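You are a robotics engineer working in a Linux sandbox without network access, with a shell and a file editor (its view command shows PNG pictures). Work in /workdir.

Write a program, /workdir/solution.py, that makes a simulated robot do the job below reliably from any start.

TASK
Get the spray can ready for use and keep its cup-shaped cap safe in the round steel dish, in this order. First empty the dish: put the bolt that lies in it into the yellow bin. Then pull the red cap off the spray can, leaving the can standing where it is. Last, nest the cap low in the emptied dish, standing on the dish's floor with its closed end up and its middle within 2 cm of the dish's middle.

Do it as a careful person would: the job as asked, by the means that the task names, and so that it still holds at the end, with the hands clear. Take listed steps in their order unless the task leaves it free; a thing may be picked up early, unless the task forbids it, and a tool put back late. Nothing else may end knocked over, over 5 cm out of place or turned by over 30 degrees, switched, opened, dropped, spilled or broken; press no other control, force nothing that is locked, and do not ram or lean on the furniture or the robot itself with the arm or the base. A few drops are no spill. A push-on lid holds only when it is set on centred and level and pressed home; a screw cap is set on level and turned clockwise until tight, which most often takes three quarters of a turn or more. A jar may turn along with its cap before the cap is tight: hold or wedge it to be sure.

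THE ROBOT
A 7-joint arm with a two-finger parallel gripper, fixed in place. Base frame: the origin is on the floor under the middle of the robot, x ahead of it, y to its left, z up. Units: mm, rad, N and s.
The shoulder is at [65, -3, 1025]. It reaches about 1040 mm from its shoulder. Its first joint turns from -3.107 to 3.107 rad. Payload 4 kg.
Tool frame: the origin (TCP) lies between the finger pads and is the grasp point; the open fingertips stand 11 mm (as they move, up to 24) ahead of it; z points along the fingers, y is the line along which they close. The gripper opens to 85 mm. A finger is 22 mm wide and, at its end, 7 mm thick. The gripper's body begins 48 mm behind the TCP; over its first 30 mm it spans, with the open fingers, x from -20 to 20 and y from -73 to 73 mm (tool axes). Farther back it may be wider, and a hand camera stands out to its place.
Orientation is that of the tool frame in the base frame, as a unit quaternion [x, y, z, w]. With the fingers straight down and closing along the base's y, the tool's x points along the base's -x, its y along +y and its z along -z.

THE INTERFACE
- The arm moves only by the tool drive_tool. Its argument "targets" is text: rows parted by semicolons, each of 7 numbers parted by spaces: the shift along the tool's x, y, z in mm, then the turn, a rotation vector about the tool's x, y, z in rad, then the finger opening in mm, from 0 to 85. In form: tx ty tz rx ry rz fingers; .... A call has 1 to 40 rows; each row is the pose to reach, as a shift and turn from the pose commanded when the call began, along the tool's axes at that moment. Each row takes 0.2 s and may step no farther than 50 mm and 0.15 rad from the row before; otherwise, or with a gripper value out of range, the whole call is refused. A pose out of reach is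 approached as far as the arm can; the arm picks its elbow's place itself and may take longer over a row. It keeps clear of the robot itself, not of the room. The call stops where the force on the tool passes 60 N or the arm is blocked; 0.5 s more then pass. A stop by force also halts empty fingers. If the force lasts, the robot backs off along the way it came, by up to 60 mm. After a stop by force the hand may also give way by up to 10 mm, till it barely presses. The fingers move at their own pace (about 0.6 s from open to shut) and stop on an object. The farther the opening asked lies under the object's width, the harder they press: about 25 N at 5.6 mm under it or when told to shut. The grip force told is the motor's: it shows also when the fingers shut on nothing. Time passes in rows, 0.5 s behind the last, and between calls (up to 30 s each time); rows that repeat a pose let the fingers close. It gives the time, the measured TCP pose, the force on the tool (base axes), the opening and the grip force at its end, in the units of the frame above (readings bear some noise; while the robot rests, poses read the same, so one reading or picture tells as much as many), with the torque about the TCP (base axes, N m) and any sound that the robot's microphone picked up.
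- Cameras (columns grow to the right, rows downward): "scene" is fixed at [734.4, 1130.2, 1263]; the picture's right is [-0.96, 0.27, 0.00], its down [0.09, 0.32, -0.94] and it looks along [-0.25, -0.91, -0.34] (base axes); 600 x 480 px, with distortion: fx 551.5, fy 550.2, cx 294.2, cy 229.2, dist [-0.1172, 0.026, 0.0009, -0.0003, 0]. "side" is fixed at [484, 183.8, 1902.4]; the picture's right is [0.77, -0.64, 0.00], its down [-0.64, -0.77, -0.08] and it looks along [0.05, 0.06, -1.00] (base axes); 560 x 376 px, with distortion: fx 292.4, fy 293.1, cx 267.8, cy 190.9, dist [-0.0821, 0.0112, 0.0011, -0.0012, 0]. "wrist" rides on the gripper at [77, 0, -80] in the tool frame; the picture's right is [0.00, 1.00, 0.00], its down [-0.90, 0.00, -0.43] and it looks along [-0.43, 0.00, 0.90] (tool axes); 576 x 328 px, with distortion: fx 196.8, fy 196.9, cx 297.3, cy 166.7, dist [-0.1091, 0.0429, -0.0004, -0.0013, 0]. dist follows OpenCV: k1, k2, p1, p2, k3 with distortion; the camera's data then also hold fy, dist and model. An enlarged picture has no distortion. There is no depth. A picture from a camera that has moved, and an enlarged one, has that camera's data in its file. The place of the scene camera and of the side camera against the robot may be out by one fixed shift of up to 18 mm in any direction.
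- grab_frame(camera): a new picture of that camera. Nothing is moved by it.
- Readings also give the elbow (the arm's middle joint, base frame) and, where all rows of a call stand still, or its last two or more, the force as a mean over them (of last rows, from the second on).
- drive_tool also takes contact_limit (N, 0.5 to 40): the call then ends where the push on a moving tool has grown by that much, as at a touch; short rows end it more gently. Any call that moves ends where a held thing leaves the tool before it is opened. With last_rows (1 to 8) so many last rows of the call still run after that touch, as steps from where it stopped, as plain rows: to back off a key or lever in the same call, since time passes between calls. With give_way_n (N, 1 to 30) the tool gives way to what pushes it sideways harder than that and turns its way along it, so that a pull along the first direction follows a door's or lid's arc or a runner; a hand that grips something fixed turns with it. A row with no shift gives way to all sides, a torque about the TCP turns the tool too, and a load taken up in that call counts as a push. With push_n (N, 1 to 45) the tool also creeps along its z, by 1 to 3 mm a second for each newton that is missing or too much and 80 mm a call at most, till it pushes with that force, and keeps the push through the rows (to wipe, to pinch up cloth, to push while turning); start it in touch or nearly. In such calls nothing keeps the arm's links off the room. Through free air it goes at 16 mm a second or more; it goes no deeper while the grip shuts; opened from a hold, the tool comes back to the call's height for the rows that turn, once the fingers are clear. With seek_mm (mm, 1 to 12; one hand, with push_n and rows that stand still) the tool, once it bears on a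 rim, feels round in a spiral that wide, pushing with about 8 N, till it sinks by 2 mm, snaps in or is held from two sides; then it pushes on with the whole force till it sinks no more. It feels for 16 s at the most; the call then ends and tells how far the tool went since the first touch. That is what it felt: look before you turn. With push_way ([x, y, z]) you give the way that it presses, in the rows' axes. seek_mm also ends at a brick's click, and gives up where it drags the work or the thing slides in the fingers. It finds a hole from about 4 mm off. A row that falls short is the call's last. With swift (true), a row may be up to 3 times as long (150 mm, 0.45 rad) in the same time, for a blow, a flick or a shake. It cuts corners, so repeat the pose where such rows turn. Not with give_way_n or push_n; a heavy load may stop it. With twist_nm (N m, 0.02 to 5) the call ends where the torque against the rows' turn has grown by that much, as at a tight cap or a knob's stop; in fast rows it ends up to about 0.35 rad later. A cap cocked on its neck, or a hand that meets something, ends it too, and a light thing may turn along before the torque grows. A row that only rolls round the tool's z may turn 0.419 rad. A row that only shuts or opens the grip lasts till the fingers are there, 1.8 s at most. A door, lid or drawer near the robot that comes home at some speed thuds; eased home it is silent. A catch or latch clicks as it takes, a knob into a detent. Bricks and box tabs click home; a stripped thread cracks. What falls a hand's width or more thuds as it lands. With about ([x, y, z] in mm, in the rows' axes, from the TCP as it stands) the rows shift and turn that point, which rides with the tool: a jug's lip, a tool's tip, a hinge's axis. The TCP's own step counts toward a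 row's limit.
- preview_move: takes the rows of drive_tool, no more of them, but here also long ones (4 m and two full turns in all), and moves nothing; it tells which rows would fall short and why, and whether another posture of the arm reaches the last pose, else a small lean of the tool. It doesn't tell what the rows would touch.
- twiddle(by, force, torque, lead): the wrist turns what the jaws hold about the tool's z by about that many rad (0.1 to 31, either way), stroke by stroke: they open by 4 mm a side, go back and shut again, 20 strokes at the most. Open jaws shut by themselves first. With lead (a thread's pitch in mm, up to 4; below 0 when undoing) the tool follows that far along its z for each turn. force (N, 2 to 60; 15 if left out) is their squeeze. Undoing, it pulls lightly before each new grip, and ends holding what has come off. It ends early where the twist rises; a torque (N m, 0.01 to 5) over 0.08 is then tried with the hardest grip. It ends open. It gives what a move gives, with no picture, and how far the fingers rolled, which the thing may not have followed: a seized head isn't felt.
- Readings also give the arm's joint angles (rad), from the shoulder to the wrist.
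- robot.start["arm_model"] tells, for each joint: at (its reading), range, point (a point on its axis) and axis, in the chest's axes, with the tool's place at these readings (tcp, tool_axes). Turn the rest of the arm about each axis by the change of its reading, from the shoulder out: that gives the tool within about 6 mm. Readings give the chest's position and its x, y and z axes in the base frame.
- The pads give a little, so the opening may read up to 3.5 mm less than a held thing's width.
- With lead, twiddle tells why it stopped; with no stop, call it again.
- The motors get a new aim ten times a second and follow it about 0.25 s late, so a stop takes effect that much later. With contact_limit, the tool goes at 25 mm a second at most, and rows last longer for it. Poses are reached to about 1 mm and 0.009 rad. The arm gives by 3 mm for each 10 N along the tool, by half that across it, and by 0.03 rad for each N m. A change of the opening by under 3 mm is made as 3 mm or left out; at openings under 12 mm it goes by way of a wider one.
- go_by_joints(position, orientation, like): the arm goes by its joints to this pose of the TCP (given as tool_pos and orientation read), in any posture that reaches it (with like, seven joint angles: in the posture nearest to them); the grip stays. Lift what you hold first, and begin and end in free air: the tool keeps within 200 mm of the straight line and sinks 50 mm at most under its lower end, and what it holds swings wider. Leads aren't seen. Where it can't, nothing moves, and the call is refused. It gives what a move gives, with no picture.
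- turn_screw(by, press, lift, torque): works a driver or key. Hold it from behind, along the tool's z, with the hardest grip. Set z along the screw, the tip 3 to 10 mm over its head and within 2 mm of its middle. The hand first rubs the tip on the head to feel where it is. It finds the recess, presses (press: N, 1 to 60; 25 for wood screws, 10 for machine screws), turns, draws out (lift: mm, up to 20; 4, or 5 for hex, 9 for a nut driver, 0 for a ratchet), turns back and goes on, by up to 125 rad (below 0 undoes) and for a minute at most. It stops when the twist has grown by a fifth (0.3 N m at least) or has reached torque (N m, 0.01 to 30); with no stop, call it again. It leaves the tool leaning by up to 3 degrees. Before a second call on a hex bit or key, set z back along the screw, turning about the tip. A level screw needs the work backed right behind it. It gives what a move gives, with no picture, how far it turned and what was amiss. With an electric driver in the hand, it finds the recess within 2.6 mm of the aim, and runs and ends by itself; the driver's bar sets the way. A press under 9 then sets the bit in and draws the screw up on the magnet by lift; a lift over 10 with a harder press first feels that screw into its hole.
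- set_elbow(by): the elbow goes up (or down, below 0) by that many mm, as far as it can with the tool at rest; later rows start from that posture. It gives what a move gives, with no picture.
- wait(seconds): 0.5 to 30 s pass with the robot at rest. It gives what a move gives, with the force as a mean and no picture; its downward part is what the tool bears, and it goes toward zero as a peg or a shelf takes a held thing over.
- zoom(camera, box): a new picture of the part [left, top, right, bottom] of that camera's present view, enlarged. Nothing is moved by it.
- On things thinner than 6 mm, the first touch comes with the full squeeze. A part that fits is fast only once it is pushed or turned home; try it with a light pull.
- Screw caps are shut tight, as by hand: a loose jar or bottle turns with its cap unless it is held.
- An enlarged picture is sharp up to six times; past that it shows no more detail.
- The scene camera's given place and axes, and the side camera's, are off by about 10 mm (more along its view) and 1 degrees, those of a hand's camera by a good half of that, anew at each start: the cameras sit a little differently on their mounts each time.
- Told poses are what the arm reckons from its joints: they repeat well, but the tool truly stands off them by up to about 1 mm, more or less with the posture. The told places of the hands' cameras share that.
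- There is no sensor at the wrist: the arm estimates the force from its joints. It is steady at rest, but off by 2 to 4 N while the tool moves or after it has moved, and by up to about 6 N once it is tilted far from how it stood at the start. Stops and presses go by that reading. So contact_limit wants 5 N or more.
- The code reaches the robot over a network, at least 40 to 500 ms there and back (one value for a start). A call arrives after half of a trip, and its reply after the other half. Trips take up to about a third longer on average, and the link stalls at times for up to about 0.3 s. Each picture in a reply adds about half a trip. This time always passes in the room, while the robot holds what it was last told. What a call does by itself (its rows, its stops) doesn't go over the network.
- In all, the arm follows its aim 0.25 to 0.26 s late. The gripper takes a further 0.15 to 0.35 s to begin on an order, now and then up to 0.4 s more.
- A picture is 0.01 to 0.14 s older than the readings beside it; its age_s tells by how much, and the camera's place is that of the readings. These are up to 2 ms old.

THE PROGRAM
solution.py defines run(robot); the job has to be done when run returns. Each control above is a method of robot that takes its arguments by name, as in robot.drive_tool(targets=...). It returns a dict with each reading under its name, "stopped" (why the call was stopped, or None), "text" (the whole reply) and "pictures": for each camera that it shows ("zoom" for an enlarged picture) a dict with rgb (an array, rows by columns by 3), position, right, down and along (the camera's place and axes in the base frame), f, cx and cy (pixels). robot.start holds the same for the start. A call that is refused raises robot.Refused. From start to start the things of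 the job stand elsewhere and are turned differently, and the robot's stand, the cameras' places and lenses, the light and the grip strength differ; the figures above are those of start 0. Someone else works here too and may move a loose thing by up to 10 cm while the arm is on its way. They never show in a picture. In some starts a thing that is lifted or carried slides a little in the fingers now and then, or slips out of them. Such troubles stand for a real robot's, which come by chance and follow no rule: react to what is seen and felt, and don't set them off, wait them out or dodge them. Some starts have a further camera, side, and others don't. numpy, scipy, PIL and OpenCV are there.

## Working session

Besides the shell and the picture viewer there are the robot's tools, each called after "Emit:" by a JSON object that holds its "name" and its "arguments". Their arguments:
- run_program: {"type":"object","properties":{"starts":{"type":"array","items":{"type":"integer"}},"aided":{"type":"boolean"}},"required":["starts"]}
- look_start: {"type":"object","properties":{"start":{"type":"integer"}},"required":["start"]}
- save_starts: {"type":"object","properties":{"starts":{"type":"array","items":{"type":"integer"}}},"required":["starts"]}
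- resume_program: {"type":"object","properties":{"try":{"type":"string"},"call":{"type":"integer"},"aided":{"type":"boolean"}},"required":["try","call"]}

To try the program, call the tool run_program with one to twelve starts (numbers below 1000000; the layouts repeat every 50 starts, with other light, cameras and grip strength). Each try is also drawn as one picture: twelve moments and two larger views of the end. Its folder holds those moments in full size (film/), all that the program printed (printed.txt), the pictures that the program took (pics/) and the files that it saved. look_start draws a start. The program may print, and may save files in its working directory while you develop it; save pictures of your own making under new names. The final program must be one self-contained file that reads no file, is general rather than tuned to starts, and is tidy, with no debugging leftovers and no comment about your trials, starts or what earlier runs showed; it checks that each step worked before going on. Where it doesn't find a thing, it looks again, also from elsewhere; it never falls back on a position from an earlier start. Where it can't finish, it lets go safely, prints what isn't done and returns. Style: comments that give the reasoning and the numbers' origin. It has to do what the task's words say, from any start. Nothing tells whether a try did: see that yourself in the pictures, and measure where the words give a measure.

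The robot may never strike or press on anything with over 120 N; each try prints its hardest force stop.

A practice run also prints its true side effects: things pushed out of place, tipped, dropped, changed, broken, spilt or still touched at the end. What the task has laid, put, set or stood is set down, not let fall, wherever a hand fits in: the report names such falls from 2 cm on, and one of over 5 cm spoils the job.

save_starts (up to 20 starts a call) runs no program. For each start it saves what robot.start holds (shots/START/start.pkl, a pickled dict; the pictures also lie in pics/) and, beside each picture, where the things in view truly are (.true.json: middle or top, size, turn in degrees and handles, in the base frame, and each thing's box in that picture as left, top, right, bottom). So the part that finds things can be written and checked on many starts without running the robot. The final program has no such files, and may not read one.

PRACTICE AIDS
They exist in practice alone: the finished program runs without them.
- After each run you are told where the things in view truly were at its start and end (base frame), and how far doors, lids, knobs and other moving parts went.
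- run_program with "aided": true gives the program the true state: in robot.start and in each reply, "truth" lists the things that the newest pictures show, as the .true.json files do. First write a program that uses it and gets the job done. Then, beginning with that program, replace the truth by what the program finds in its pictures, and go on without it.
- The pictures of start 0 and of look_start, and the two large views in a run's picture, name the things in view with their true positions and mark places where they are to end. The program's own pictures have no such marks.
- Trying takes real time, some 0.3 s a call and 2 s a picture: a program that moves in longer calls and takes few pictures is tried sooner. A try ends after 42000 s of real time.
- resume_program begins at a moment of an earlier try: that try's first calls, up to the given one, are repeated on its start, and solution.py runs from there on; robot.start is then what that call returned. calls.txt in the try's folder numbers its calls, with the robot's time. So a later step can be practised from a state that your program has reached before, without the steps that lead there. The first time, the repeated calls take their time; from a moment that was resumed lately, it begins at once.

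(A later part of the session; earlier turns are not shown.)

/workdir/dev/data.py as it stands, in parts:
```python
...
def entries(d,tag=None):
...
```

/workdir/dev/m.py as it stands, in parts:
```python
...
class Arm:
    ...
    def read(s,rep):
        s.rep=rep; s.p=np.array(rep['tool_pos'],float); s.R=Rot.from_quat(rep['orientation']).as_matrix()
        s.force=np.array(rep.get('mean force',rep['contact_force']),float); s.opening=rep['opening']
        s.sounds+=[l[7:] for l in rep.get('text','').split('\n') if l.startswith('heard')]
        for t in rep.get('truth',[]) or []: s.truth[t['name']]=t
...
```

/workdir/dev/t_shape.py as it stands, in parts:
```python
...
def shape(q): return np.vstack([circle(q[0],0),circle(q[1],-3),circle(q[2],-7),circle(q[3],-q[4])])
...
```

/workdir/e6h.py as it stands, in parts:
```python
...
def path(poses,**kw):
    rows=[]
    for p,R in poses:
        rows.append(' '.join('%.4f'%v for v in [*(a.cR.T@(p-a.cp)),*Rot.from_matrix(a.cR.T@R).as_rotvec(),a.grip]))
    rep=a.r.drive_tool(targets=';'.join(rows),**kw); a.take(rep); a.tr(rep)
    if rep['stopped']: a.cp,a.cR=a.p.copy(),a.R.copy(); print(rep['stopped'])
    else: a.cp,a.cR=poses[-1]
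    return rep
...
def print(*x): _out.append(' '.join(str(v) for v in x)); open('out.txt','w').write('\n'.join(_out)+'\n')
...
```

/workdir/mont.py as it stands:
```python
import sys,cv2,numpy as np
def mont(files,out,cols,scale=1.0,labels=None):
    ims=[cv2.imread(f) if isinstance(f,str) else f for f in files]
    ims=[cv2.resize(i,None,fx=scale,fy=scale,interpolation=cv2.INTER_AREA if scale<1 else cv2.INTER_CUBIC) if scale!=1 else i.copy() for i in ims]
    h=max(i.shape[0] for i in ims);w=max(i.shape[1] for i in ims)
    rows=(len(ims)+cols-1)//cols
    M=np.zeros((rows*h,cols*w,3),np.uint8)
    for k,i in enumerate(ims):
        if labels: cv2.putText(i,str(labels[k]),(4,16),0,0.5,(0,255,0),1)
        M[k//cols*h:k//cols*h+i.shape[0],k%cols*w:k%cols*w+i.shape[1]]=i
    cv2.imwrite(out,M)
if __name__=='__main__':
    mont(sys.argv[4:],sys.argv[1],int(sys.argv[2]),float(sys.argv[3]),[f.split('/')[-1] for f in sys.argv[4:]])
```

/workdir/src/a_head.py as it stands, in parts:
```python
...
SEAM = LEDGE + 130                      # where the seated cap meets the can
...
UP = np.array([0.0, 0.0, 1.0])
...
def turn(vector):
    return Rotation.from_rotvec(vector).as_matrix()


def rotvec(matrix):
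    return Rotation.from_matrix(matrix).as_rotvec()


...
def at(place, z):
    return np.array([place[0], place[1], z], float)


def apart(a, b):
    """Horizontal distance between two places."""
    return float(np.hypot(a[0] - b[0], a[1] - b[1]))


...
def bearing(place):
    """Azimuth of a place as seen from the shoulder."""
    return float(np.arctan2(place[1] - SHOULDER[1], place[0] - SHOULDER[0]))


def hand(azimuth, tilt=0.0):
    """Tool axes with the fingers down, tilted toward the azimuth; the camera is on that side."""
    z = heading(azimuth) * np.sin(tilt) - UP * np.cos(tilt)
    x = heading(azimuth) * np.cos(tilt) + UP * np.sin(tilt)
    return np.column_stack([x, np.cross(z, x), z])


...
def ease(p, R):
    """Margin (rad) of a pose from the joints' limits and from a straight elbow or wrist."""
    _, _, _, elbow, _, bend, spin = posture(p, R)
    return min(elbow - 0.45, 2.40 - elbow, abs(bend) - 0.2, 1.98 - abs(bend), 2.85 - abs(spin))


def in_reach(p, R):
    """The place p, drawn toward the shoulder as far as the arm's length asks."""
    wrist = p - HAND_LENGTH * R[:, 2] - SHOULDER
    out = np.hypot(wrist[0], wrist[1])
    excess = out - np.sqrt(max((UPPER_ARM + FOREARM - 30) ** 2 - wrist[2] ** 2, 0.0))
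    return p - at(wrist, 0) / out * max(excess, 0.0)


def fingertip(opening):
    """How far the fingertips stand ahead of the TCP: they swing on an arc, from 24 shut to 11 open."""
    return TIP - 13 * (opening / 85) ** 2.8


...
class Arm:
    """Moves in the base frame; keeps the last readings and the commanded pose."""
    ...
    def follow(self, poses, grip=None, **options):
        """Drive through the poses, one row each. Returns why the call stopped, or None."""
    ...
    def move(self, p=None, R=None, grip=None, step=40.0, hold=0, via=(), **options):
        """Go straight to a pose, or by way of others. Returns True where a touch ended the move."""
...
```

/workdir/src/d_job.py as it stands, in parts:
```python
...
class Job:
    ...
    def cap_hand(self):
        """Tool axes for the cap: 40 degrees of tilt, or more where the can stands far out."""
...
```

```bash
cd /workdir && wc -l e*.py lib0.py | head -12; for f in e1 e2 e3 e4 e5; do echo "== $f"; grep -vE "^(import|from|\s*$)" $f.py | tail -14 | cut -c1-200; done | head -90
```

```text
   29 e1.py
   31 e2.py
   17 e3.py
   21 e4.py
   80 e5.py
   12 e6.py
   50 e6h.py
   24 e7.py
   41 e7h.py
   43 lib0.py
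  348 total
== e1
    a.move([*dish[:2],850],grip=35)
    a.pic(tag='850')
    rep=a.move([*dish[:2],800],contact_limit=6,step=5); print(rep['text'])
    a.pic(tag='touch')
    a.move(a.cp+[0,0,4])
    rep=a.move(grip=0,hold=3); print(rep['text'])
    a.pic(tag='grip')
    ps=robot.start['pictures']['scene'];u=proj(ps,dish+[0,0,40])
    a.pic('scene',box=[u[0]-70,u[1]-70,u[0]+70,u[1]+70])
    for i in range(3): a.move(a.cp+[0,0,4],hold=2)
    a.move(a.cp+[0,0,150],hold=2)
    a.pic(tag='lifted')
    print(a.truth)
    a.save()
== e2
    a.move([*c[:2],1000],down(yaw)); a.pic(); a.pic(box=[0,0,576,328])
    b=T['parts bin']; c=np.array(b['centre']); yaw=wrap(np.radians(b['yaw']+90),-np.pi/2)
    a.move([*c[:2],950],down(yaw)); a.pic()
    a.move([*c[:2],790],contact_limit=6,step=10,tag='touch'); a.pic(); sc(c+[0,0,60]); 
    u=proj(robot.start['pictures']['side'],c); a.pic('side',box=[u[0]-70,u[1]-50,u[0]+70,u[1]+50])
    a.move(grip=25,hold=2); a.move([*c[:2],1100]); a.pic(); print(T['bolt'],T['parts bin'])
    for z in (1100,1000,1000):
        C=np.array(T['lid']['centre']); a.move([*C[:2],z],down(-0.0),grip=85); a.pic(); a.pic(box=[150,60,450,230])
    a.move([*C[:2],945],contact_limit=8,step=10,tag='down'); a.pic()
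    a.move(grip=0,hold=4,tag='grip'); a.pic(); sc(C,90)
    for i in range(10):
        a.move(a.cp+[0,0,3],hold=2,tag='pull'); a.pic(); print(T['lid'],T['penetrating oil can'])
    sc(C,90)
    a.save()
== e3
    ps=robot.start['pictures']['scene']
    def sc(P,h=70):
        u=proj(ps,P); u=np.clip(u,[h,h*.8],[600-h,480-h*.8]); a.pic('scene',box=[u[0]-h,u[1]-h*.8,u[0]+h,u[1]+h*.8])
    gbj(a,[500,200,1150],hand(0),[0.4,0.4,0,1.0,0,1.7,-0.4]); a.pic(box=[0,0,576,328])
    C=np.array(T['lid']['centre']); az=np.arctan2(C[1],C[0]-60); R=hand(az,np.radians(45))
    for d in (130,70,70):
        C=np.array(T['lid']['centre']); G=C+[0,0,4]; a.move(G-R[:,2]*d+[0,0,15],R,grip=85); a.pic(box=[100,0,476,214])
    a.move(G,contact_limit=8,step=10,tag='down'); a.pic()
    a.move(grip=0,hold=4,tag='grip'); a.pic(); sc(C,90)
    for i in range(10):
        a.move(a.cp+[0,0,3],hold=2,tag='pull')
        if i%3==0: a.pic('scene'); print(T['lid'],T['penetrating oil can'])
    sc(C,90)
    a.save()
== e4
    P0,R0=a.cp.copy(),a.cR.copy()
    side=R0[:,1]; fw=np.cross([0,0,1],side); up=np.array([0,0,1.])
    def pose(rv,piv,dz=0):
        Q=Rot.from_rotvec(rv).as_matrix(); c=np.array([P0[0],P0[1],piv])
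        return c+Q@(P0-c)+[0,0,dz],Q@R0
    st('start')
    for an in (0.2,-0.2,0):
        a.move(*pose(up*an,930),hold=2); st(f'twist {an}')
    for an in (0.05,0.1,0.15,0.2,0,-0.1,-0.2,0):
        a.move(*pose(fw*an,910),hold=2); st(f'rock fw {an}')
    for an in (0.1,0.2,0,-0.1,-0.2,0):
        a.move(*pose(side*an,910),hold=2); st(f'rock side {an}')
    a.move(*pose(up*0,910,10),hold=2); st('lift')
    a.move(*pose(up*0,910,0),hold=2); st('back')
== e5
        a.move(P0)
    a.move(P0+[0,0,48],step=15,tag='off'); look(a.p,70,'held')
    D=np.array(T['parts dish']['top']); R=hand(radial(D),tilt)
    for da in (0,.3,.6,.9):
        R=hand(radial(D)+da,tilt)
        if reach(D+[0,0,27],R)>290: break
    fwd=np.r_[R[:2,0],0]/np.linalg.norm(R[:2,0])
    a.move([*(D-fwd*70)[:2],985],R,step=30,tag='carry'); a.pic(box=[0,0,576,328],tag='dishheld')
    D=np.array(T['parts dish']['top'])
    a.move([*D[:2],865],R); a.pic(box=[0,0,576,328],tag='dishheld')
    D=np.array(T['parts dish']['top'])
    a.move([*D[:2],810],contact_limit=5,step=5,tag='touchdish')
    a.move(grip=85,hold=3); a.move(a.cp-R[:,2]*60+[0,0,60]); look(D,95,'final'); st('end')
    a.save()
```

```bash
cd /workdir && for d in $(ls runs | head -60); do n=$(wc -l < runs/$d/printed.txt); echo -n "$d:$n "; done; echo; ls runs/044_start22; tail -c 600 runs/010_start0/printed.txt
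```

```text
003_start0:55 004_start0:43 005_start0:20 005_start1:20 005_start7:20 006_start0:20 007_start0:30 007_start1:47 007_start2:35 007_start3:47 007_start4:31 007_start5:45 008_start0:1 009_start0:35 010_start0:27 011_start0:31 012_start0:8 013_start0:5 014_start0:1 015_start0:10 016_start0:0 016_start1:0 016_start2:0 016_start3:0 016_start4:0 016_start5:0 017_start0:0 017_start1:0 017_start2:0 017_start3:0 017_start4:0 017_start5:0 018_start0:0 018_start1:0 018_start2:0 018_start4:0 019_start1:0 019_start3:0 019_start4:0 020_start1:0 020_start3:0 020_start4:0 021_start1:0 021_start3:0 021_start4:0 022_start1:0 022_start3:0 022_start4:0 022_start5:0 023_start0:0 023_start1:0 023_start2:0 023_start3:0 023_start4:0 023_start5:0 024_start0:0 024_start1:0 024_start2:0 024_start3:0 024_start4:0 
calls.txt
film
film.png
log.pkl
out.txt
pics
printed.txt
solution.py
4.0, 861.0] -120.0 1 F [-1.3, -1.7, 3.2] T [0.09, -0.46, -0.29] 64.8  
rock 0.06 |L [621.0, 685.0, 934.0] -119.0 3 K [620.0, 685.0, 861.0] -120.0 0 F [-1.9, -2.1, 3.2] T [0.3, -0.21, -0.24] 64.8  ['heard: pop']
rock 0.1 |L [622.0, 684.0, 935.0] -119.0 5 K [620.0, 685.0, 861.0] -120.0 0 F [-2.5, -0.7, 5.6] T [-0.13, -0.25, -0.45] 64.8  
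rock 0.14 |L [622.0, 683.0, 936.0] -119.0 7 K [620.0, 685.0, 861.0] -120.0 0 F [-1.4, -1.1, 4.9] T [0.13, -0.21, -0.37] 64.8  
TEST press -6 rock |L [620.0, 685.0, 940.0] -119.0 1 K [620.0, 685.0, 861.0] -120.0 0 F [-0.3, 0.0, 0.0] T [0.04, -0.04, -0.25] 64.8  
```

```bash
cd /workdir && grep -E "^TEST" runs/007_start1/printed.txt | cut -c1-110 | head -4; for r in 009 010 011; do grep -hE "^TEST" runs/${r}_start0/printed.txt | cut -c1-100 | head -6; done; echo; head -30 runs/007_start1/printed.txt | cut -c1-150; cat e7h.py | cut -c1-220 | head -42
```

```text
TEST plain |L [620.0, 685.0, 941.0] -120.0 0 K [620.0, 685.0, 869.0] -120.0 0 F [-2.0, -0.7, -4.8] T
TEST rock |L [619.0, 685.0, 940.0] -120.0 0 K [620.0, 685.0, 868.0] -120.0 0 F [-2.2, 0.2, -3.6] T [
TEST twist |L [620.0, 685.0, 940.0] -120.0 0 K [620.0, 685.0, 868.0] -120.0 0 F [-0.9, -0.8, -3.7] T
TEST twist+rock |L [620.0, 685.0, 940.0] -120.0 0 K [620.0, 685.0, 868.0] -120.0 0 F [-1.8, 0.1, -2.
TEST press -1 rock |L [620.0, 685.0, 942.0] -119.0 0 K [620.0, 685.0, 869.0] -119.0 0 F [-0.7, 0.5, 
TEST press -2 rock |L [620.0, 684.0, 940.0] -119.0 0 K [620.0, 684.0, 868.0] -119.0 0 F [-0.5, 0.1, 
TEST press -2 twist |L [620.0, 685.0, 940.0] -120.0 0 K [620.0, 684.0, 868.0] -120.0 0 F [-1.3, -1.0
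TEST press -4 twist |L [620.0, 684.0, 940.0] -120.0 0 K [620.0, 684.0, 867.0] -120.0 0 F [-0.5, -1.1
TEST press -7 twist |L [620.0, 684.0, 940.0] -120.0 0 K [620.0, 684.0, 868.0] -120.0 0 F [-1.9, -0.6
TEST press -4 rock |L [620.0, 685.0, 941.0] -119.0 1 K [620.0, 684.0, 869.0] -119.0 1 F [-1.7, -0.5,
TEST press -6 rock |L [620.0, 685.0, 940.0] -119.0 1 K [620.0, 685.0, 861.0] -120.0 0 F [-0.3, 0.0, 
TEST x |L [620.0, 685.0, 940.0] -119.0 1 K [620.0, 684.0, 868.0] -119.0 1 F [-1.8, -0.6, -3.8] T [0.

gbj t 6.0 p [ 461.5  -50.5 1163.2] cmd [ 461.2   -50.   1162.84] rerr [-2.48 -3.28  3.72] F [0.7, 0.6, 0.5] T [-0.01, 0.08, -0.12] o 85.2 0.1 j [-0.46
mv t 11.7 p [348.7 158.5 995. ] cmd [338.99 129.37 974.4 ] rerr [-19.45 -49.36  31.48] F [3.4, 1.9, 1.4] T [-0.26, 0.42, -0.19] o 85.2 0.0 j [0.051, -
mv t 16.3 p [ 552.4  203.5 1042.1] cmd [ 538.06  181.06 1033.22] rerr [53.73 13.23 33.79] F [1.3, -0.6, -1.0] T [-0.1, -0.05, 0.05] o 85.2 0.0 j [0.66
mv t 19.8 p [ 540.3  210.4 1044.5] cmd [ 525.97  187.21 1033.22] rerr [ 11.73 -50.83  37.14] F [0.8, 0.9, 1.0] T [-0.23, 0.05, 0.04] o 85.2 0.1 j [0.8
mv t 23.3 p [ 546.9  222.2 1043.7] cmd [ 532.47  199.11 1033.22] rerr [-50.44  -6.87  32.61] F [0.2, 0.7, 0.2] T [0.0, -0.11, 0.01] o 85.2 0.0 j [0.93
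mv t 28.6 p [542.4 172.1 940.6] cmd [535. 150. 930.] rerr [55.18 -4.24 35.37] F [1.5, 0.0, 0.4] T [-0.01, 0.15, 0.25] o 39.6 0.2 j [0.702, 0.658, 0.65
mv t 30.6 p [539.3 171.5 882.1] cmd [535. 150. 870.] rerr [53.73 -5.66 36.76] F [0.3, 0.5, -0.3] T [-0.21, 0.01, 0.03] o 39.6 0.0 j [0.686, 0.714, 0.6
mv t 32.4 p [538.5 171.4 860.8] cmd [535. 150. 850.] rerr [53.73 -5.66 36.76] F [0.5, -0.5, 0.7] T [0.0, 0.02, 0.2] o 39.6 0.1 j [0.677, 0.738, 0.592,
mv t 34.0 p [537.8 171.8 856. ] cmd [535. 150. 845.] rerr [53.73 -5.66 36.76] F [1.8, -0.3, -0.6] T [0.06, 0.16, 0.14] o 31.6 0.0 j [0.677, 0.745, 0.5
touch t 36.0 p [536.2 171.6 820.8] cmd [535. 150. 810.] rerr [53.73 -5.66 36.76] F [1.3, -0.3, -0.3] T [0.02, 0.11, 0.21] o 31.6 0.2 j [0.674, 0.796, 
mv t 37.1 p [536.4 171.5 823.4] cmd [535. 150. 812.] rerr [53.73 -5.66 36.76] F [1.2, -0.1, -1.4] T [0.01, 0.07, 0.15] o 31.6 0.2 j [0.675, 0.791, 0.5
grip t 39.1 p [536.4 171.5 823.2] cmd [535. 150. 812.] rerr [53.73 -5.66 36.76] F [1.4, -0.1, -1.5] T [0.0, 0.07, 0.14] o 19.6 26.8 j [0.675, 0.792, 0
lift t 40.7 p [544.6 172.4 981.1] cmd [535. 150. 970.] rerr [53.73 -5.66 36.76] F [0.4, 0.1, -2.0] T [-0.06, 0.07, 0.0] o 19.6 26.8 j [0.689, 0.625, 0
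carry t 46.2 p [ 459.  -228.8 1008.3] cmd [ 461.65 -254.    990.  ] rerr [-56.63   7.99  31.59] F [2.0, 1.0, -1.3] T [-0.19, 0.33, 0.07] o 19.6 26.7 j
mv t 47.5 p [ 456.  -228.7  952.8] cmd [ 461.65 -254.    935.  ] rerr [-50.98   8.04  37.25] F [0.6, -0.4, -1.0] T [0.11, 0.0, 0.08] o 19.6 26.7 j [0.
mv t 48.5 p [ 456.  -229.   953.2] cmd [ 461.65 -254.    935.  ] rerr [-50.98   8.04  37.25] F [0.6, -0.7, -1.1] T [0.14, -0.01, 0.07] o 19.6 26.6 j [
touchbin t 55.0 p [ 449.  -229.7  813.6] cmd [ 461.65 -254.    795.  ] rerr [-52.38   6.61  37.25] F [2.2, 0.3, 0.7] T [-0.03, 0.06, 0.2] o 19.6 26.8 
rel t 56.2 p [ 448.9 -229.6  813.5] cmd [ 461.65 -254.    795.  ] rerr [-52.38   6.61  34.42] F [1.7, 0.0, 0.4] T [-0.05, -0.01, 0.15] o 22.1 0.0 j [0
mv t 58.6 p [ 457.4 -228.6  977.3] cmd [ 461.65 -254.    960.  ] rerr [-52.38   6.61  34.42] F [0.8, 1.1, -0.9] T [-0.17, -0.03, 0.13] o 22.1 0.1 j [0
{'name': 'bolt', 'centre': [446.0, -209.0, 793.0], 'size': [58.0, 20.0, 17.0], 'yaw': 91.0, 'tilt': 0, 'foot_top_z': [784.0, 801.0]} {'name': 'parts b
mv t 63.0 p [ 494.3  124.4 1084.4] cmd [ 480.  100. 1070.] rerr [  1.63 -47.25  36.6 ] F [1.4, 0.8, -0.1] T [-0.19, 0.05, -0.07] o 85.2 0.0 j [1.136, 
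tilt 14.999999999999998
mv t 64.9 p [ 461.2  328.4 1091.2] cmd [ 439.67  302.05 1077.57] rerr [ 13.11 -47.28  41.82] F [1.0, -1.0, -0.9] T [-0.01, -0.12, 0.05] o 85.2 0.1 j [
mv t 66.9 p [ 468.1  335.6 1042.8] cmd [ 449.8   310.11 1029.27] rerr [ 18.72 -45.31  42.56] F [2.2, 1.1, -0.8] T [-0.11, 0.14, 0.22] o 85.2 0.1 j [1.
mv t 68.3 p [472.6 340.1 998.3] cmd [455.87 314.94 985.3 ] rerr [ 14.98 -46.62  42.07] F [2.3, 1.8, -0.2] T [-0.3, 0.22, -0.16] o 85.2 0.0 j [1.309, 0
mv t 69.3 p [472.3 340.4 998.8] cmd [455.87 314.94 985.3 ] rerr [ 18.72 -45.31  42.56] F [2.3, 1.9, -0.3] T [-0.31, 0.22, -0.16] o 85.2 0.0 j [1.311, 
down t 72.0 p [480.6 347.6 949.6] cmd [466. 323. 937.] rerr [ 18.72 -45.31  42.56] F [1.4, 0.5, 0.5] T [-0.12, 0.01, 0.06] o 85.2 0.1 j [1.274, 0.639,
grip t 73.5 p [479.7 348.2 949.1] cmd [479.7 348.2 949.1] rerr [0. 0. 0.] F [2.5, 0.2, 0.4] T [-0.05, 0.02, 0.15] o 30.8 2.6 j [1.276, 0.639, 0.988, 1
   rock 0.03 [1.4, 2.2, -1.0] [-0.37, 0.01, 0.0] []
   rock -0.03 [1.8, 0.4, -0.4] [-0.06, 0.01, 0.06] []
KAN='penetrating oil can'
snd=[]
_mv=Arm.take
def take(s,rep):
    _mv(s,rep); snd.extend(l[7:] for l in rep.get('text','').split('\n') if l.startswith('heard'))
Arm.take=take
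def loose(): 
    s=' '.join(snd); return s.rfind('pop')>s.rfind('snap')
def Rdir():
    o=R0[:,0]*[1,1,0]; return o/np.linalg.norm(o)
def to_can2(robot,tilt=45):
    global P0,R0,side,fw
    setup(robot); tilt=np.radians(tilt)
    C=np.array(T['lid']['centre']); az0=np.arctan2(C[1],C[0]-60)
    for d in np.radians(np.arange(0,91,10)):
        R=hand(az0+d,tilt)
        if reach(C-70*R[:,2],R)>330: break
    W=C-310*R[:,2]
    gbj(a,C-70*R[:,2]+[0,0,30],R,[np.arctan2(W[1],W[0]-60),0.6,0,1.4,0,0.6,0])
    for dd in (60,60):
        C=np.array(T['lid']['centre']); a.move(C-R[:,2]*dd,R,grip=85)
    P0,R0=a.cp.copy(),a.cR.copy(); side=R0[:,1]; fw=np.cross([0,0,1],side)
    print('swing',np.degrees(d),a.rep['joint angles'])
def grip_at(z,out=0,g=0,roll=0):
    global P0
    if a.grip<85: a.move(grip=85,hold=2)
    C=np.array(T['lid']['centre']); C[2]=z; P0=C-Rdir()*out
    a.move(*pose(fw*roll,z),hold=1); a.move(grip=g,hold=3)
def line(out):
    t=np.arccos(-R0[2,2]); s,c=np.sin(t),np.cos(t)
    return max((out*s-17.7)/c,(-11-out*c)/s),min((11-out*c)/s,(out*s+19)/c)
def after(res):
    global P0
    res+=[str(snd),T['lid']['centre'][2],T['lid']['tilt'],np.round(np.subtract(T['lid']['centre'],T[KAN]['centre'])[:2]).tolist()]
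    if T[KAN]['tilt']>20 or T['lid']['tilt']>20: print('RESULT tipped',*res); raise SystemExit
    if loose():
        a.move(P0+[0,0,15],R0); grip_at(940); a.move(P0+[0,0,10],hold=2); res+=['lifted',T['lid']['centre'][2],T[KAN]['centre'][2]]
        P0=np.r_[T[KAN]['centre'][:2],940]; a.move(P0+[0,0,10]); a.move(P0); a.move(grip=85,hold=2); a.move(grip=0,hold=3); reseat()
        if loose(): a.move(P0+[0,0,-45],hold=2); a.move(P0)
    print('RESULT',*res)
    if loose(): print('RESULT noreseat'); raise SystemExit
```

```bash
cd /workdir && for r in 012 013 015 016 017 018 019; do for d in runs/${r}_start*; do echo "${d#runs/} $(cat $d/printed.txt $d/out.txt 2>/dev/null | grep -hE '^(RESULT|TEST)' | sed -E "s/RESULT //; s/\|.*//; s/ tilt.*//; s/ \[.*//" | tr '\n' ';' | cut -c1-230)"; done; done | head -24; for r in 013 015 016; do grep -A14 "^def trial" runs/${r}_start0/solution.py | cut -c1-170 | head -12; done
```

```text
012_start0 TEST x ;
013_start0 
015_start0 TEST x ;
016_start0 
016_start1 
016_start2 
016_start3 
016_start4 
016_start5 
017_start0 rockfw+ 14 False 16;rockfw- 8 False 14;
017_start1 rockfw+ 14 False 16;rockfw- 8 False 16;
017_start2 rockfw+ 14 False 16;rockfw- 8 False 16;
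017_start3 rockfw+ 14 False 16;rockfw- 8 False 16;
017_start4 rockfw+ 14 False 16;rockfw- 8 False 16;
017_start5 rockfw+ 14 False 16;rockfw- 8 False 16;
018_start0 0.03 1 1 False 5;0.03 -1 -1 False 5;0.03 -3 -1 False 5;0.03 -6 1 False 5;0.045 1 -1 False 5;0.045 -1 1 False 5;0.045 -3 -1 False 5;0.045 -6 1 True 4;0.06 1 -1 False 5;0.06 -1 1 False 5;0.06 -3 -1 False 5;0.06 -6 1 False 5;0.08 1 -
018_start1 0.03 1 -1 False 5;0.03 -1 1 False 5;0.03 -3 1 False 5;0.03 -6 -1 False 5;0.045 1 1 False 5;0.045 -1 -1 True 3;0.045 -3 -1 True 3;0.045 -6 1 False 5;pop in regrip;0.06 1 -1 False 5;0.06 -1 1 False 5;0.06 -3 -1 False 5;0.06 -6 1 Fal
018_start2 0.03 1 1 False 5;0.03 -1 -1 False 5;0.03 -3 1 False 5;0.03 -6 -1 False 5;0.045 1 -1 False 5;0.045 -1 1 False 5;0.045 -3 -1 False 5;0.045 -6 1 False 5;0.06 1 -1 False 5;0.06 -1 1 False 5;0.06 -3 -1 False 5;0.06 -6 1 False 5;0.08 1 
018_start4 0.03 1 -1 False 5;0.03 -1 1 False 5;0.03 -3 1 False 5;0.03 -6 -1 False 5;0.045 1 1 False 5;0.045 -1 -1 True 4;0.045 -3 -1 False 5;0.045 -6 1 False 5;0.06 1 -1 False 5;0.06 -1 1 False 5;0.06 -3 -1 False 5;0.06 -6 1 False 5;0.08 1 1
019_start1 n50 False;s100 False;s149 False;pre-s149 False;shake False;
019_start3 n50 False;s100 False;s149 False;pre-s149 False;shake False;
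019_start4 n50 False;s100 False;s149 False;pre-s149 False;shake False;
```

```bash
cd /workdir && for r in 020 021 022 023 024 025 026; do for d in runs/${r}_start*; do echo "${d#runs/} $(cat $d/printed.txt $d/out.txt 2>/dev/null | grep -hE '^(RESULT|TEST)' | sed -E "s/RESULT //; s/\|.*//; s/ tilt.*//; s/ \[.*//" | tr '\n' ';' | cut -c1-200)"; done; done | head -34; sed -n '/^def trial/,$p' runs/019_start1/solution.py | cut -c1-170 | head -24
```

```text
020_start1 
020_start3 
020_start4 
021_start1 twist -3 False 6;twist -8 False 6;twist -16 False 6;twist -26 False 6;tilttwist -2 False 6;tilttwist -6 False 6;
021_start3 twist -3 False 6;twist -8 False 6;twist -16 False 6;twist -26 False 6;tilttwist -2 False 6;tilttwist -6 False 6;
021_start4 twist -3 False 6;twist -8 False 6;twist -16 False 6;twist -26 False 6;tilttwist -2 False 6;tilttwist -6 False 6;
022_start1 seam -11 0 False 6;seam -11 -3 False 6;seam -11 -6 True 3;seam -11 -10 True 4;
022_start3 seam -11 0 False 6;seam -11 -3 False 6;seam -11 -6 False 6;seam -11 -10 False 6;
022_start4 seam -11 0 False 6;seam -11 -3 True 4;seam -11 -6 True 3;seam -11 -10 True 3;
022_start5 seam -11 0 True 4;seam -11 -3 False 6;seam -11 -6 False 6;seam -11 -10 True 5;
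023_start0 o5 dz-8 G 25 P 7 --- 6;o5 dz-15 G 25 P 6 POP 4;noreseat;
023_start1 o5 dz-8 G 27 P 12 POP 3;noreseat;
023_start2 o5 dz-8 G 39 P 7 --- 6;o5 dz-15 G 39 P 12 POP 3;noreseat;
023_start3 o5 dz-8 G 42 P 9 --- 6;o5 dz-15 G 43 P 18 POP 4;noreseat;
023_start4 o5 dz-8 G 20 P 9 POP 2;noreseat;
023_start5 o5 dz-8 G 32 P 9 POP 3;noreseat;
024_start0 o5 v1 G 25 P 12 POP 3;o5 v2 G 25 P 13 POP 3;o5 v3 G 25 P 14 POP 4;o12 v1 G 25 P 12 POP 4;o12 v2 G 25 P 11 POP 4;noreseat;
024_start1 o5 v1 G 27 P 18 POP 5;noreseat;
024_start2 o5 v1 G 39 P 14 POP 4;o5 v2 G 39 P 13 POP 4;noreseat;
024_start3 o5 v1 G 43 P 17 POP 3;o5 v2 G 43 P 18 POP 3;o5 v3 G 42 P 18 POP 4;noreseat;
024_start4 o5 v1 G 20 P 14 POP 3;o5 v2 G 20 P 14 POP 4;noreseat;
024_start5 o5 v1 G 32 P 18 POP 3;o5 v2 G 32 P 18 --- 5;o5 v3 G 31 P 18 --- 5;o12 v1 G 32 P 17 --- 3;o12 v2 G 32 P 19 POP 5;noreseat;
025_start0 o13 r0.06 dz-8 G 24 P 6 --- 4;o13 r0.06 dz-16 G 25 P 12 POP 3;o13 r0.12 dz-8 G 25 P 8 --- 4;o13 r0.12 dz-16 G 25 P 10 --- 4;o9 r0.06 dz-8 G 25 P 7 --- 4;o9 r0.06 dz-16 G 24 P 11 --- 4;o9 r0.12 dz-8 G 
025_start1 o13 r0.06 dz-8 G 26 P 18 POP 3;o13 r0.06 dz-16 G 27 P 21 --- 4;o13 r0.12 dz-8 G 27 P 17 POP 3;o13 r0.12 dz-16 G 27 P 22 --- 4;o9 r0.06 dz-8 G 27 P 16 POP 2;o9 r0.06 dz-16 G 26 P 23 --- 4;o9 r0.12 dz-8
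025_start2 o13 r0.06 dz-8 G 38 P 7 --- 4;o13 r0.06 dz-16 G 39 P 14 --- 4;o13 r0.12 dz-8 G 39 P 8 --- 4;o13 r0.12 dz-16 G 39 P 12 --- 4;o9 r0.06 dz-8 G 38 P 7 --- 4;o9 r0.06 dz-16 G 39 P 14 --- 4;o9 r0.12 dz-8 G 
025_start3 o13 r0.06 dz-8 G 43 P 9 POP 3;o13 r0.06 dz-16 G 43 P 17 --- 4;o13 r0.12 dz-8 G 43 P 8 --- 4;o13 r0.12 dz-16 G 43 P 19 --- 4;o9 r0.06 dz-8 G 43 P 9 --- 4;o9 r0.06 dz-16 G 43 P 19 --- 4;o9 r0.12 dz-8 G 
025_start4 o13 r0.06 dz-8 G 20 P 9 POP 2;o13 r0.06 dz-16 G 20 P 15 --- 4;o13 r0.12 dz-8 G 20 P 8 --- 4;o13 r0.12 dz-16 G 20 P 17 --- 4;o9 r0.06 dz-8 G 20 P 9 --- 4;o9 r0.06 dz-16 G 20 P 19 --- 4;o9 r0.12 dz-8 G 
025_start5 o13 r0.06 dz-8 G 32 P 8 POP 2;o13 r0.06 dz-16 G 32 P 18 POP 4;o13 r0.12 dz-8 G 31 P 9 --- 4;o13 r0.12 dz-16 G 32 P 19 --- 4;o9 r0.06 dz-8 G 31 P 8 --- 4;o9 r0.06 dz-16 G 31 P 17 --- 4;o9 r0.12 dz-8 G 
026_start10 
026_start11 
026_start12 
026_start13 
026_start6 
026_start7 
```

```bash
cd /workdir && python - <<'E'
import sys; sys.path.insert(0,'dev')
from data import *
L=entries('runs/044_start22','sight_cap'); T=L[0]['truth']
for k in ('lid','penetrating oil can'): print(T[k])
a=cv2.imread(L[0]['file']); b=cv2.imread(L[2]['file']); print(a.shape)
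L2=entries('runs/044_start21'); c=[l for l in L2 if 'locate_can' in l['tag']][-1]; c=cv2.imread(c['file'])
s=cv2.imread(sorted(glob.glob('runs/044_start21/film/*'))[-1]); print(s.shape, sorted(glob.glob('runs/044_start21/film/*'))[-3:], sorted(glob.glob('runs/004_start0/pics/*png'))[:40:4])
r=lambda i:cv2.resize(i,(int(i.shape[1]*400/i.shape[0]),400))
cv2.imwrite('v/a.png',np.hstack([r(a),r(b),r(c)]))
E
grep -A12 "^113 " runs/044_start22/out.txt | grep press | sed -E 's/ j \[[^]]*\]//; s/ +/ /g; s/shift.press_and_roll//' | cut -c1-125
```

```text
{'name': 'lid', 'centre': [610.0, 418.0, 933.0], 'size': [66.0, 66.0, 46.0], 'yaw': -14.0, 'tilt': 0, 'foot_top_z': [910.0, 956.0]}
{'name': 'penetrating oil can', 'centre': [610.0, 418.0, 861.0], 'size': [66.0, 66.0, 162.0], 'yaw': -14.0, 'tilt': 0, 'foot_top_z': [780.0, 941.0]}
(326, 576, 3)
(400, 640, 3) ['runs/044_start21/film/09_123s.png', 'runs/044_start21/film/10_140s.png', 'runs/044_start21/film/11_153s.png'] ['runs/004_start0/pics/000_scene.png', 'runs/004_start0/pics/005_wrist.png', 'runs/004_start0/pics/015_zoom.png', 'runs/004_start0/pics/027_wrist.png', 'runs/004_start0/pics/035_wrist.png', 'runs/004_start0/pics/042_zoom.png', 'runs/004_start0/pics/050_wrist.png', 'runs/004_start0/pics/057_wrist.png', 'runs/004_start0/pics/066_wrist.png', 'runs/004_start0/pics/074_zoom.png']
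113 205s  [604.4 418.8 925.4] F [-1.7 -1. 11.1] o 65.2 28.8 l [609, 422, 932]/0 c [609, 422, 861]/0 
114 207s  [604.4 418.6 925.4] F [-2.2 -0.9 12.4] o 65.2 28.4 l [609, 422, 932]/0 c [609, 422, 861]/0 
115 208s  [604.2 419.9 925.1] F [-1.5 1.7 12.4] o 65.2 28.9 l [609, 423, 932]/0 c [609, 423, 861]/0 
116 210s  [603.4 420.6 924.9] F [-0.8 3.1 10.6] o 65.5 28.8 l [608, 424, 933]/1 c [608, 423, 861]/1 
117 212s  [603.4 422.1 924.9] F [-0.8 5.2 12.2] o 65.5 29.1 l [608, 425, 933]/1 c [609, 424, 861]/1 
118 213s  [603.5 419.8 925.6] F [-1.3 4.3 13.1] o 66.1 28.9 l [608, 423, 933]/2 c [609, 420, 862]/2 
119 215s  [603.8 418.5 926.3] F [-1.2 4.5 12.4] o 66.1 28.6 l [608, 422, 934]/4 c [610, 417, 863]/4 
120 217s  [602.7 420.3 926.2] F [ 0.1 -0.7 1.2] o 65.5 28.7 l [607, 424, 935]/6 c [610, 417, 864]/6 STOP stopped in row 3: th
121 218s  [604.4 416.7 926. ] F [-1.7 4.2 13.1] o 66.1 28.0 l [608, 420, 935]/6 c [612, 414, 864]/6 
```

View /workdir/v/a.png

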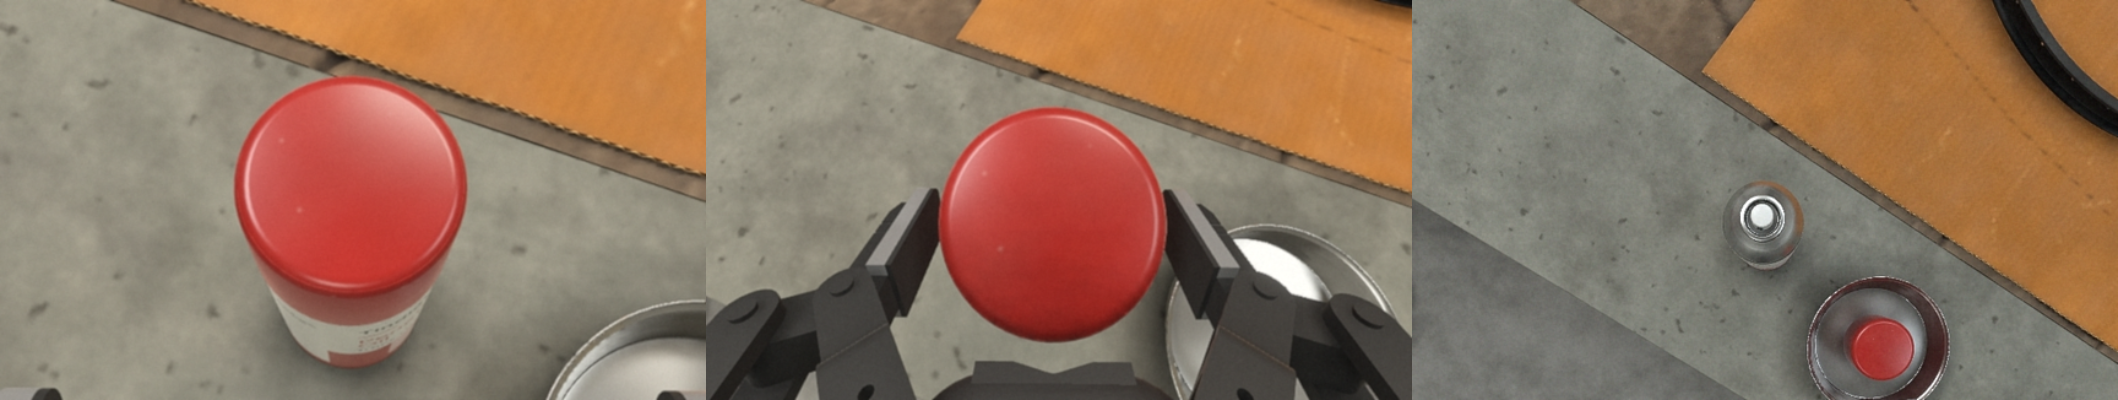

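```bash
cd /workdir && cat > dev/xh.py <<'E'

np.set_printoptions(precision=1,suppress=True,linewidth=200)
TRUTH={}; _O=[]; KAN='penetrating oil can'
def log(*x): _O.append(' '.join(('%.1f'%v) if isinstance(v,(float,np.floating)) else str(v) for v in x))
_r0=Arm._read
def _r1(s,rep):
    _r0(s,rep)
    for t in rep.get('truth',[]) or []: TRUTH[t['name']]=t
Arm._read=_r1
def loose(arm):
    h=' '.join(arm.sounds); return h.rfind('pop')>h.rfind('snap')
def can(): return at(TRUTH['lid']['centre'],0)
def run(robot):
    import traceback
    try: exp(Arm(robot))
    except Exception: log(traceback.format_exc()); print('CRASH')
    finally: open('out.txt','w').write('\n'.join(_O)+'\n')
E
cat > xp <<'E'
#!/bin/bash
cd /workdir; (cat src/a_head.py dev/xh.py "$1"; echo -e "$2") > solution.py; python -c "import solution"
E
chmod +x xp; cat > dev/x1.py <<'E'
def exp(arm):
    R=arm.R; side=R[:,1]*[1,1,0]; side/=np.linalg.norm(side); ahead=np.cross(UP,side)
    R=hand(np.arctan2(ahead[1],ahead[0]),np.pi/4); corner=R@[11,0,fingertip(66)]
    log(list(arm.reply.keys()), ease(at(can(),SEAM)-corner,R))
    def probe(s,z,g=60):
        arm.move(at(can(),z)+s*ahead-corner,R,grip=74,hold=2); arm.move(grip=g,hold=4)
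        log('s',s,'z',z,'o',arm.opening,arm.reply['grasp_force'],'dp',(arm.p-arm.aim[0])@np.column_stack([ahead,side,UP]),TRUTH['lid']['centre'],TRUTH[KAN]['tilt'])
        arm.move(grip=74,hold=3)
    arm.move(at(can(),925)-corner,R,grip=85)
    for z in (925,916,913,911,909,907,905,903,900,896,890): probe(-1,z)
    for s in (4,0,-3,-6,-9,-12): probe(s,925,56)
E
./xp dev/x1.py; sed -n 38,42p runs/044_start22/calls.txt; for s in 26 29 23; do grep -B2 -m1 "zoom sight_cap/pry" runs/044_start$s/out.txt | cut -c1-40 | head -1; done
```

```text
38 82.4 s drive_tool
39 82.9 s zoom
40 84.5 s drive_tool
41 85.0 s zoom
42 89.0 s drive_tool
   NOTE capped [579.1 585.8   0. ] 0.12 
   NOTE capped [635.5 518.2   0. ] 0.24 
   NOTE capped [413.5 500.9  -0. ] 0.26 
```

Emit:
{"name": "resume_program", "arguments": {"try": "044_start22", "call": 40, "aided": true}}

```text
start 22: the program ran to its end; ended at 192 s after 52 calls; force stops 0; side effects: none; picture: runs/045_start22/film.png
truly, at the start (base frame, mm): bolt middle [585.0, 250.0, 803.0], turned -90.0 degrees; parts bin middle [551.0, -226.0, 842.0], turned 62.0 degrees; penetrating oil can middle [610.0, 418.0, 861.0], turned -14.0 degrees; lid middle [610.0, 418.0, 933.0], turned -14.0 degrees; parts dish top [585.0, 250.0, 794.0], turned -90.0 degrees
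truly, at the end (base frame, mm): bolt middle [530.0, -217.0, 793.0], turned 152.0 degrees; parts bin middle [551.0, -226.0, 843.0], turned 62.0 degrees; penetrating oil can middle [609.0, 421.0, 861.0], turned -13.0 degrees; lid middle [609.0, 421.0, 933.0], turned -13.0 degrees; parts dish top [585.0, 250.0, 794.0], turned -90.0 degrees; steel parts dish middle [585.0, 250.0, 801.0], turned -90.0 degrees
```

```bash
cd /workdir; cat runs/045_start22/out.txt | cut -c1-200
```

```text
['stopped', 'text', 'time_s', 'tool_pos', 'orientation', 'contact_force', 'wrist_torque', 'opening', 'grasp_force', 'joint angles', 'elbow', "joints allow a turn about the tool's z of", 'chest positio
s -1 z 925 o 64.7 16.9 dp [0.  0.6 0.1] [610.0, 419.0, 933.0] 1
s -1 z 916 o 64.7 16.8 dp [-0.2  0.7  0.8] [610.0, 419.0, 933.0] 1
s -1 z 913 o 64.7 16.5 dp [-0.   0.7  0.6] [610.0, 419.0, 933.0] 1
s -1 z 911 o 64.7 16.8 dp [-0.6  0.4  0.1] [610.0, 419.0, 933.0] 0
s -1 z 909 o 64.7 17.1 dp [-0.4  0.3  0.1] [610.0, 419.0, 933.0] 0
s -1 z 907 o 64.7 17.3 dp [-0.7  0.4  0.6] [610.0, 420.0, 933.0] 0
s -1 z 905 o 65.2 17.0 dp [-0.4  1.   0.8] [610.0, 420.0, 933.0] 0
s -1 z 903 o 64.7 17.3 dp [-0.1  1.   0.8] [610.0, 420.0, 933.0] 0
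s -1 z 900 o 65.2 16.9 dp [-0.3  0.9  0.3] [609.0, 421.0, 933.0] 1
s -1 z 896 o 64.7 17.2 dp [0.  0.9 0.3] [611.0, 422.0, 933.0] 1
s -1 z 890 o 65.2 16.7 dp [-0.4  0.7  0.6] [609.0, 421.0, 933.0] 0
s 4 z 925 o 64.7 28.4 dp [-0.1  0.5  0.3] [609.0, 422.0, 933.0] 1
s 0 z 925 o 64.7 23.3 dp [-0.4  0.8  0.4] [609.0, 422.0, 933.0] 1
s -3 z 925 o 64.7 28.6 dp [-0.3  0.2  0.7] [609.0, 422.0, 933.0] 1
s -6 z 925 o 60.0 12.7 dp [-0.5  1.   1.5] [613.0, 424.0, 934.0] 2
s -9 z 925 o 60.3 13.1 dp [-0.6  0.9  0.6] [611.0, 422.0, 933.0] 1
s -12 z 925 o 59.2 9.9 dp [-0.4  0.2  0.7] [609.0, 422.0, 933.0] 1
```

```bash
cd /workdir && cat > dev/x2.py <<'E'
def pry(arm,R,way,s,pre,grip,pf,servo=True,n=7,dr=.025):
    side=R[:,1]; ahead=np.cross(UP,side); frame=np.column_stack([ahead,side,UP]); corner=np.array([11,0,fingertip(66)])
    origin=at(can(),SEAM)+s*ahead; out=[]; c0=np.array(TRUTH[KAN]['centre'])
    def pose(u):
        Q=turn(side*u[3]+ahead*u[4])@R; return origin+frame@u[:3]-Q@corner,Q
    def measured():
        r=rotvec(arm.R@R.T); return np.array([*((arm.p+arm.R@corner-origin)@frame),r@side,r@ahead])
    def shift(change,rows,hold=0):
        nonlocal u
        if arm.follow([pose(u+change*min(1,k/rows)) for k in range(1,rows+hold+1)]): arm.follow([pose(u+change)]*3)
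        u=u+change
    def step(roll,rows=3,hold=0,sv=True):
        e,missing=measured()-rest,press-(arm.force[2]-f0[2])
        shift(np.array([-.6*e[0],-.7*e[1]-way*roll*20,-missing/1.7 if sv else 0,-.6*e[3],way*roll]),rows,hold)
        e=measured()-rest; F=(arm.force-f0)@frame; M=(np.array(arm.reply['wrist_torque'])-t0)@ahead
        out.append('%.0f,%.0f,%.0f|P%.0f L%.0f M%.1f(%d,%d)%s'%(e[1]*way,e[2],e[4]*way*100,F[2],F[1]*way,-M*way,TRUTH['lid']['tilt'],TRUTH[KAN]['tilt'],'POP' if loose(arm) else ''))
    u=np.array([0,0,0,0,way*pre]); u0=u.copy()
    arm.move(*pose(u),grip=85,hold=1); shift(-(measured()-u)*.8,1,2)
    arm.move(grip=grip,hold=4)
    rest,f0,t0=measured(),arm.force.copy(),np.array(arm.reply['wrist_torque']); G=arm.reply['grasp_force']; press=pf*G; ug=u.copy()
    for _ in range(3):
        if press-(arm.force[2]-f0[2])<1.5: break
        step(0,1,2)
    out=out[-1:]
    for k in range(n):
        step(dr,sv=servo)
        if loose(arm): break
    e=measured()-rest
    shift(ug+np.array([0,0,e[2],0,0 if not loose(arm) else e[4]])-u,4,1)
    arm.move(grip=85,hold=2)
    log('w%d s%d pre%.2f G%.0f pf%.2f sv%d'%(way,s,pre,G,pf,servo),'POP' if loose(arm) else '---',np.array(TRUTH[KAN]['centre'])-c0,rest[:3],'\n    ',' '.join(out))
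    return loose(arm)
def exp(arm):
    R=arm.R; side=R[:,1]*[1,1,0]; side/=np.linalg.norm(side); ahead=np.cross(UP,side)
    R=hand(np.arctan2(ahead[1],ahead[0]),max(np.pi/4,np.arccos(-R[2,2])))
    for a in TRIALS:
        if pry(arm,R,*a): break
E
./xp dev/x2.py "TRIALS=[(1,1,.1,0,.35),(-1,1,.1,0,.35),(1,1,.06,0,.5,False),(-1,1,.06,0,.5,False)]"; for s in 26 29 23; do grep -m1 "zoom sight_cap/pry" runs/044_start$s/out.txt | cut -c1-40 ; done
```

```text
216 zoom sight_cap/pry
43 zoom sight_cap/pry
60 zoom sight_cap/pry
```

Emit:
{"name": "resume_program", "arguments": {"try": "044_start22", "call": 40, "aided": true}}

```text
start 22: the program ran to its end; ended at 191 s after 54 calls; force stops 0; side effects: none; picture: runs/046_start22/film.png
truly, at the start (base frame, mm): bolt middle [585.0, 250.0, 803.0], turned -90.0 degrees; parts bin middle [551.0, -226.0, 842.0], turned 62.0 degrees; penetrating oil can middle [610.0, 418.0, 861.0], turned -14.0 degrees; lid middle [610.0, 418.0, 933.0], turned -14.0 degrees; parts dish top [585.0, 250.0, 794.0], turned -90.0 degrees
truly, at the end (base frame, mm): bolt middle [530.0, -217.0, 793.0], turned 152.0 degrees; parts bin middle [551.0, -226.0, 843.0], turned 62.0 degrees; penetrating oil can middle [611.0, 430.0, 861.0], turned -18.0 degrees; lid middle [611.0, 430.0, 932.0], turned -16.0 degrees; parts dish top [585.0, 250.0, 794.0], turned -90.0 degrees; steel parts dish middle [585.0, 250.0, 801.0], turned -90.0 degrees
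```

```bash
cd /workdir; cat $(ls -d runs/* | tail -1)/out.txt | cut -c1-260
```

```text
w1 s1 pre0.10 G29 pf0.35 sv1 --- [0. 3. 0.] [-0.5  0.2  0.1] 
     1,-0,0|P9 L2 M0.0(0,0) -1,-0,2|P10 L2 M0.3(1,0)POP
w-1 s1 pre0.10 G29 pf0.35 sv1 --- [-1.  5.  0.] [-0.   0.1  0.3] 
     -0,-0,-1|P9 L-0 M0.1(0,0) 1,0,0|P8 L1 M0.2(1,1) 3,0,2|P12 L3 M0.4(1,1) 2,-0,4|P9 L4 M0.7(1,1) 1,-1,7|P9 L4 M0.7(2,2) 1,-1,8|P10 L4 M1.1(2,2) -1,-0,11|P11 L4 M0.9(3,3) -2,-0,14|P11 L4 M0.9(4,4)
w1 s1 pre0.06 G29 pf0.50 sv0 --- [ 4. -3.  0.] [-0.2 -0.1 -0.5] 
     0,0,-0|P14 L1 M0.3(0,0) 0,-0,1|P13 L2 M0.0(1,1) 0,-1,3|P13 L4 M0.6(0,0) 0,-2,4|P13 L4 M0.7(0,0) 0,-3,7|P12 L3 M0.9(0,0) -0,-4,9|P11 L3 M1.2(0,0) -0,-4,11|P10 L4 M1.2(0,0) 0,-4,13|P10 L5 M1.2(1,1)
w-1 s1 pre0.06 G29 pf0.50 sv0 --- [-2.  7.  0.] [0.5 0.6 0.8] 
     -0,-0,-1|P13 L-3 M-0.0(0,0) 2,0,1|P12 L-0 M0.3(1,1) 2,-0,2|P10 L2 M0.5(1,1) 2,-1,4|P10 L3 M0.7(1,1) 1,-2,6|P10 L4 M0.9(1,1) -0,-2,8|P9 L5 M1.0(1,1) 1,-2,11|P7 L4 M1.2(2,2) -1,-1,13|P10 L5 M0.8(4,3)
```

```bash
cd /workdir && python - <<'E'
s=open('dev/x2.py').read()
s=s.replace("'POP' if loose(arm) else ''))","snd(arm)))")
s=s.replace("def pry(","_n=[0]\ndef snd(arm):\n    h=arm.sounds[_n[0]:]; _n[0]=len(arm.sounds); return ''.join(x[6:].upper() for x in h)\ndef pry(",1)
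s=s.replace("    rest,f0,t0=","    closing=snd(arm)\n    rest,f0,t0=")
s=s.replace("    out=out[-1:]\n","    out=[closing]+[o for o in out[:-1] if 'POP' in o]+out[-1:]\n")
s=s.replace("""        step(dr,sv=servo)
        if loose(arm): break
""","""        if loose(arm): break
        step(dr,sv=servo)
    popped=loose(arm)
    if popped:
        press=2
        for k in range(2): step(.03)
""")
s=s.replace("    arm.move(grip=85,hold=2)\n    log","    out.append('unl'+snd(arm)); arm.move(grip=85,hold=2); out.append('open'+snd(arm)+str((np.subtract(TRUTH['lid']['centre'],TRUTH[KAN]['centre'])@frame).round())+str(TRUTH['lid']['tilt']))\n    log")
s=s.replace("    return loose(arm)\n","    return popped\n")
i=s.index('def exp')
s=s[:i]+'''def cap_hand(c):
    def merit(option):
        R = hand(bearing(c) + option[0], option[1])
        margin = min(ease(at(c, z) - back * R[:, 2], R) for z, back in ((SEAM + 5, 20), (SEAM + 75, 0), (SEAM + 35, 70)))
        return 10 * min(margin, 0.08) - 0.2 * abs(option[0] + 0.01) - abs(option[1] - 0.78)
    swing, tilt = max(((s, t) for s in np.arange(-1.5, 1.51, 0.1) for t in np.arange(0.7, 1.1, 0.04)), key=merit)
    return hand(bearing(c) + swing, tilt)
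def exp(arm):
    for _ in range(3):
        c=can(); R=cap_hand(c); arm.swing(in_reach(at(c,SEAM+45)-115*R[:,2],R),R); arm.move(at(c,SEAM+35)-55*R[:,2],R)
        if apart(c,can())<3: break
    for a in TRIALS:
        if pry(arm,R,*a): break
'''
open('dev/x2.py','w').write(s)
E
./xp dev/x2.py "TRIALS=[(1,1,.1,0,.35),(-1,1,.1,0,.35)]"
```

```text
(no output)
```

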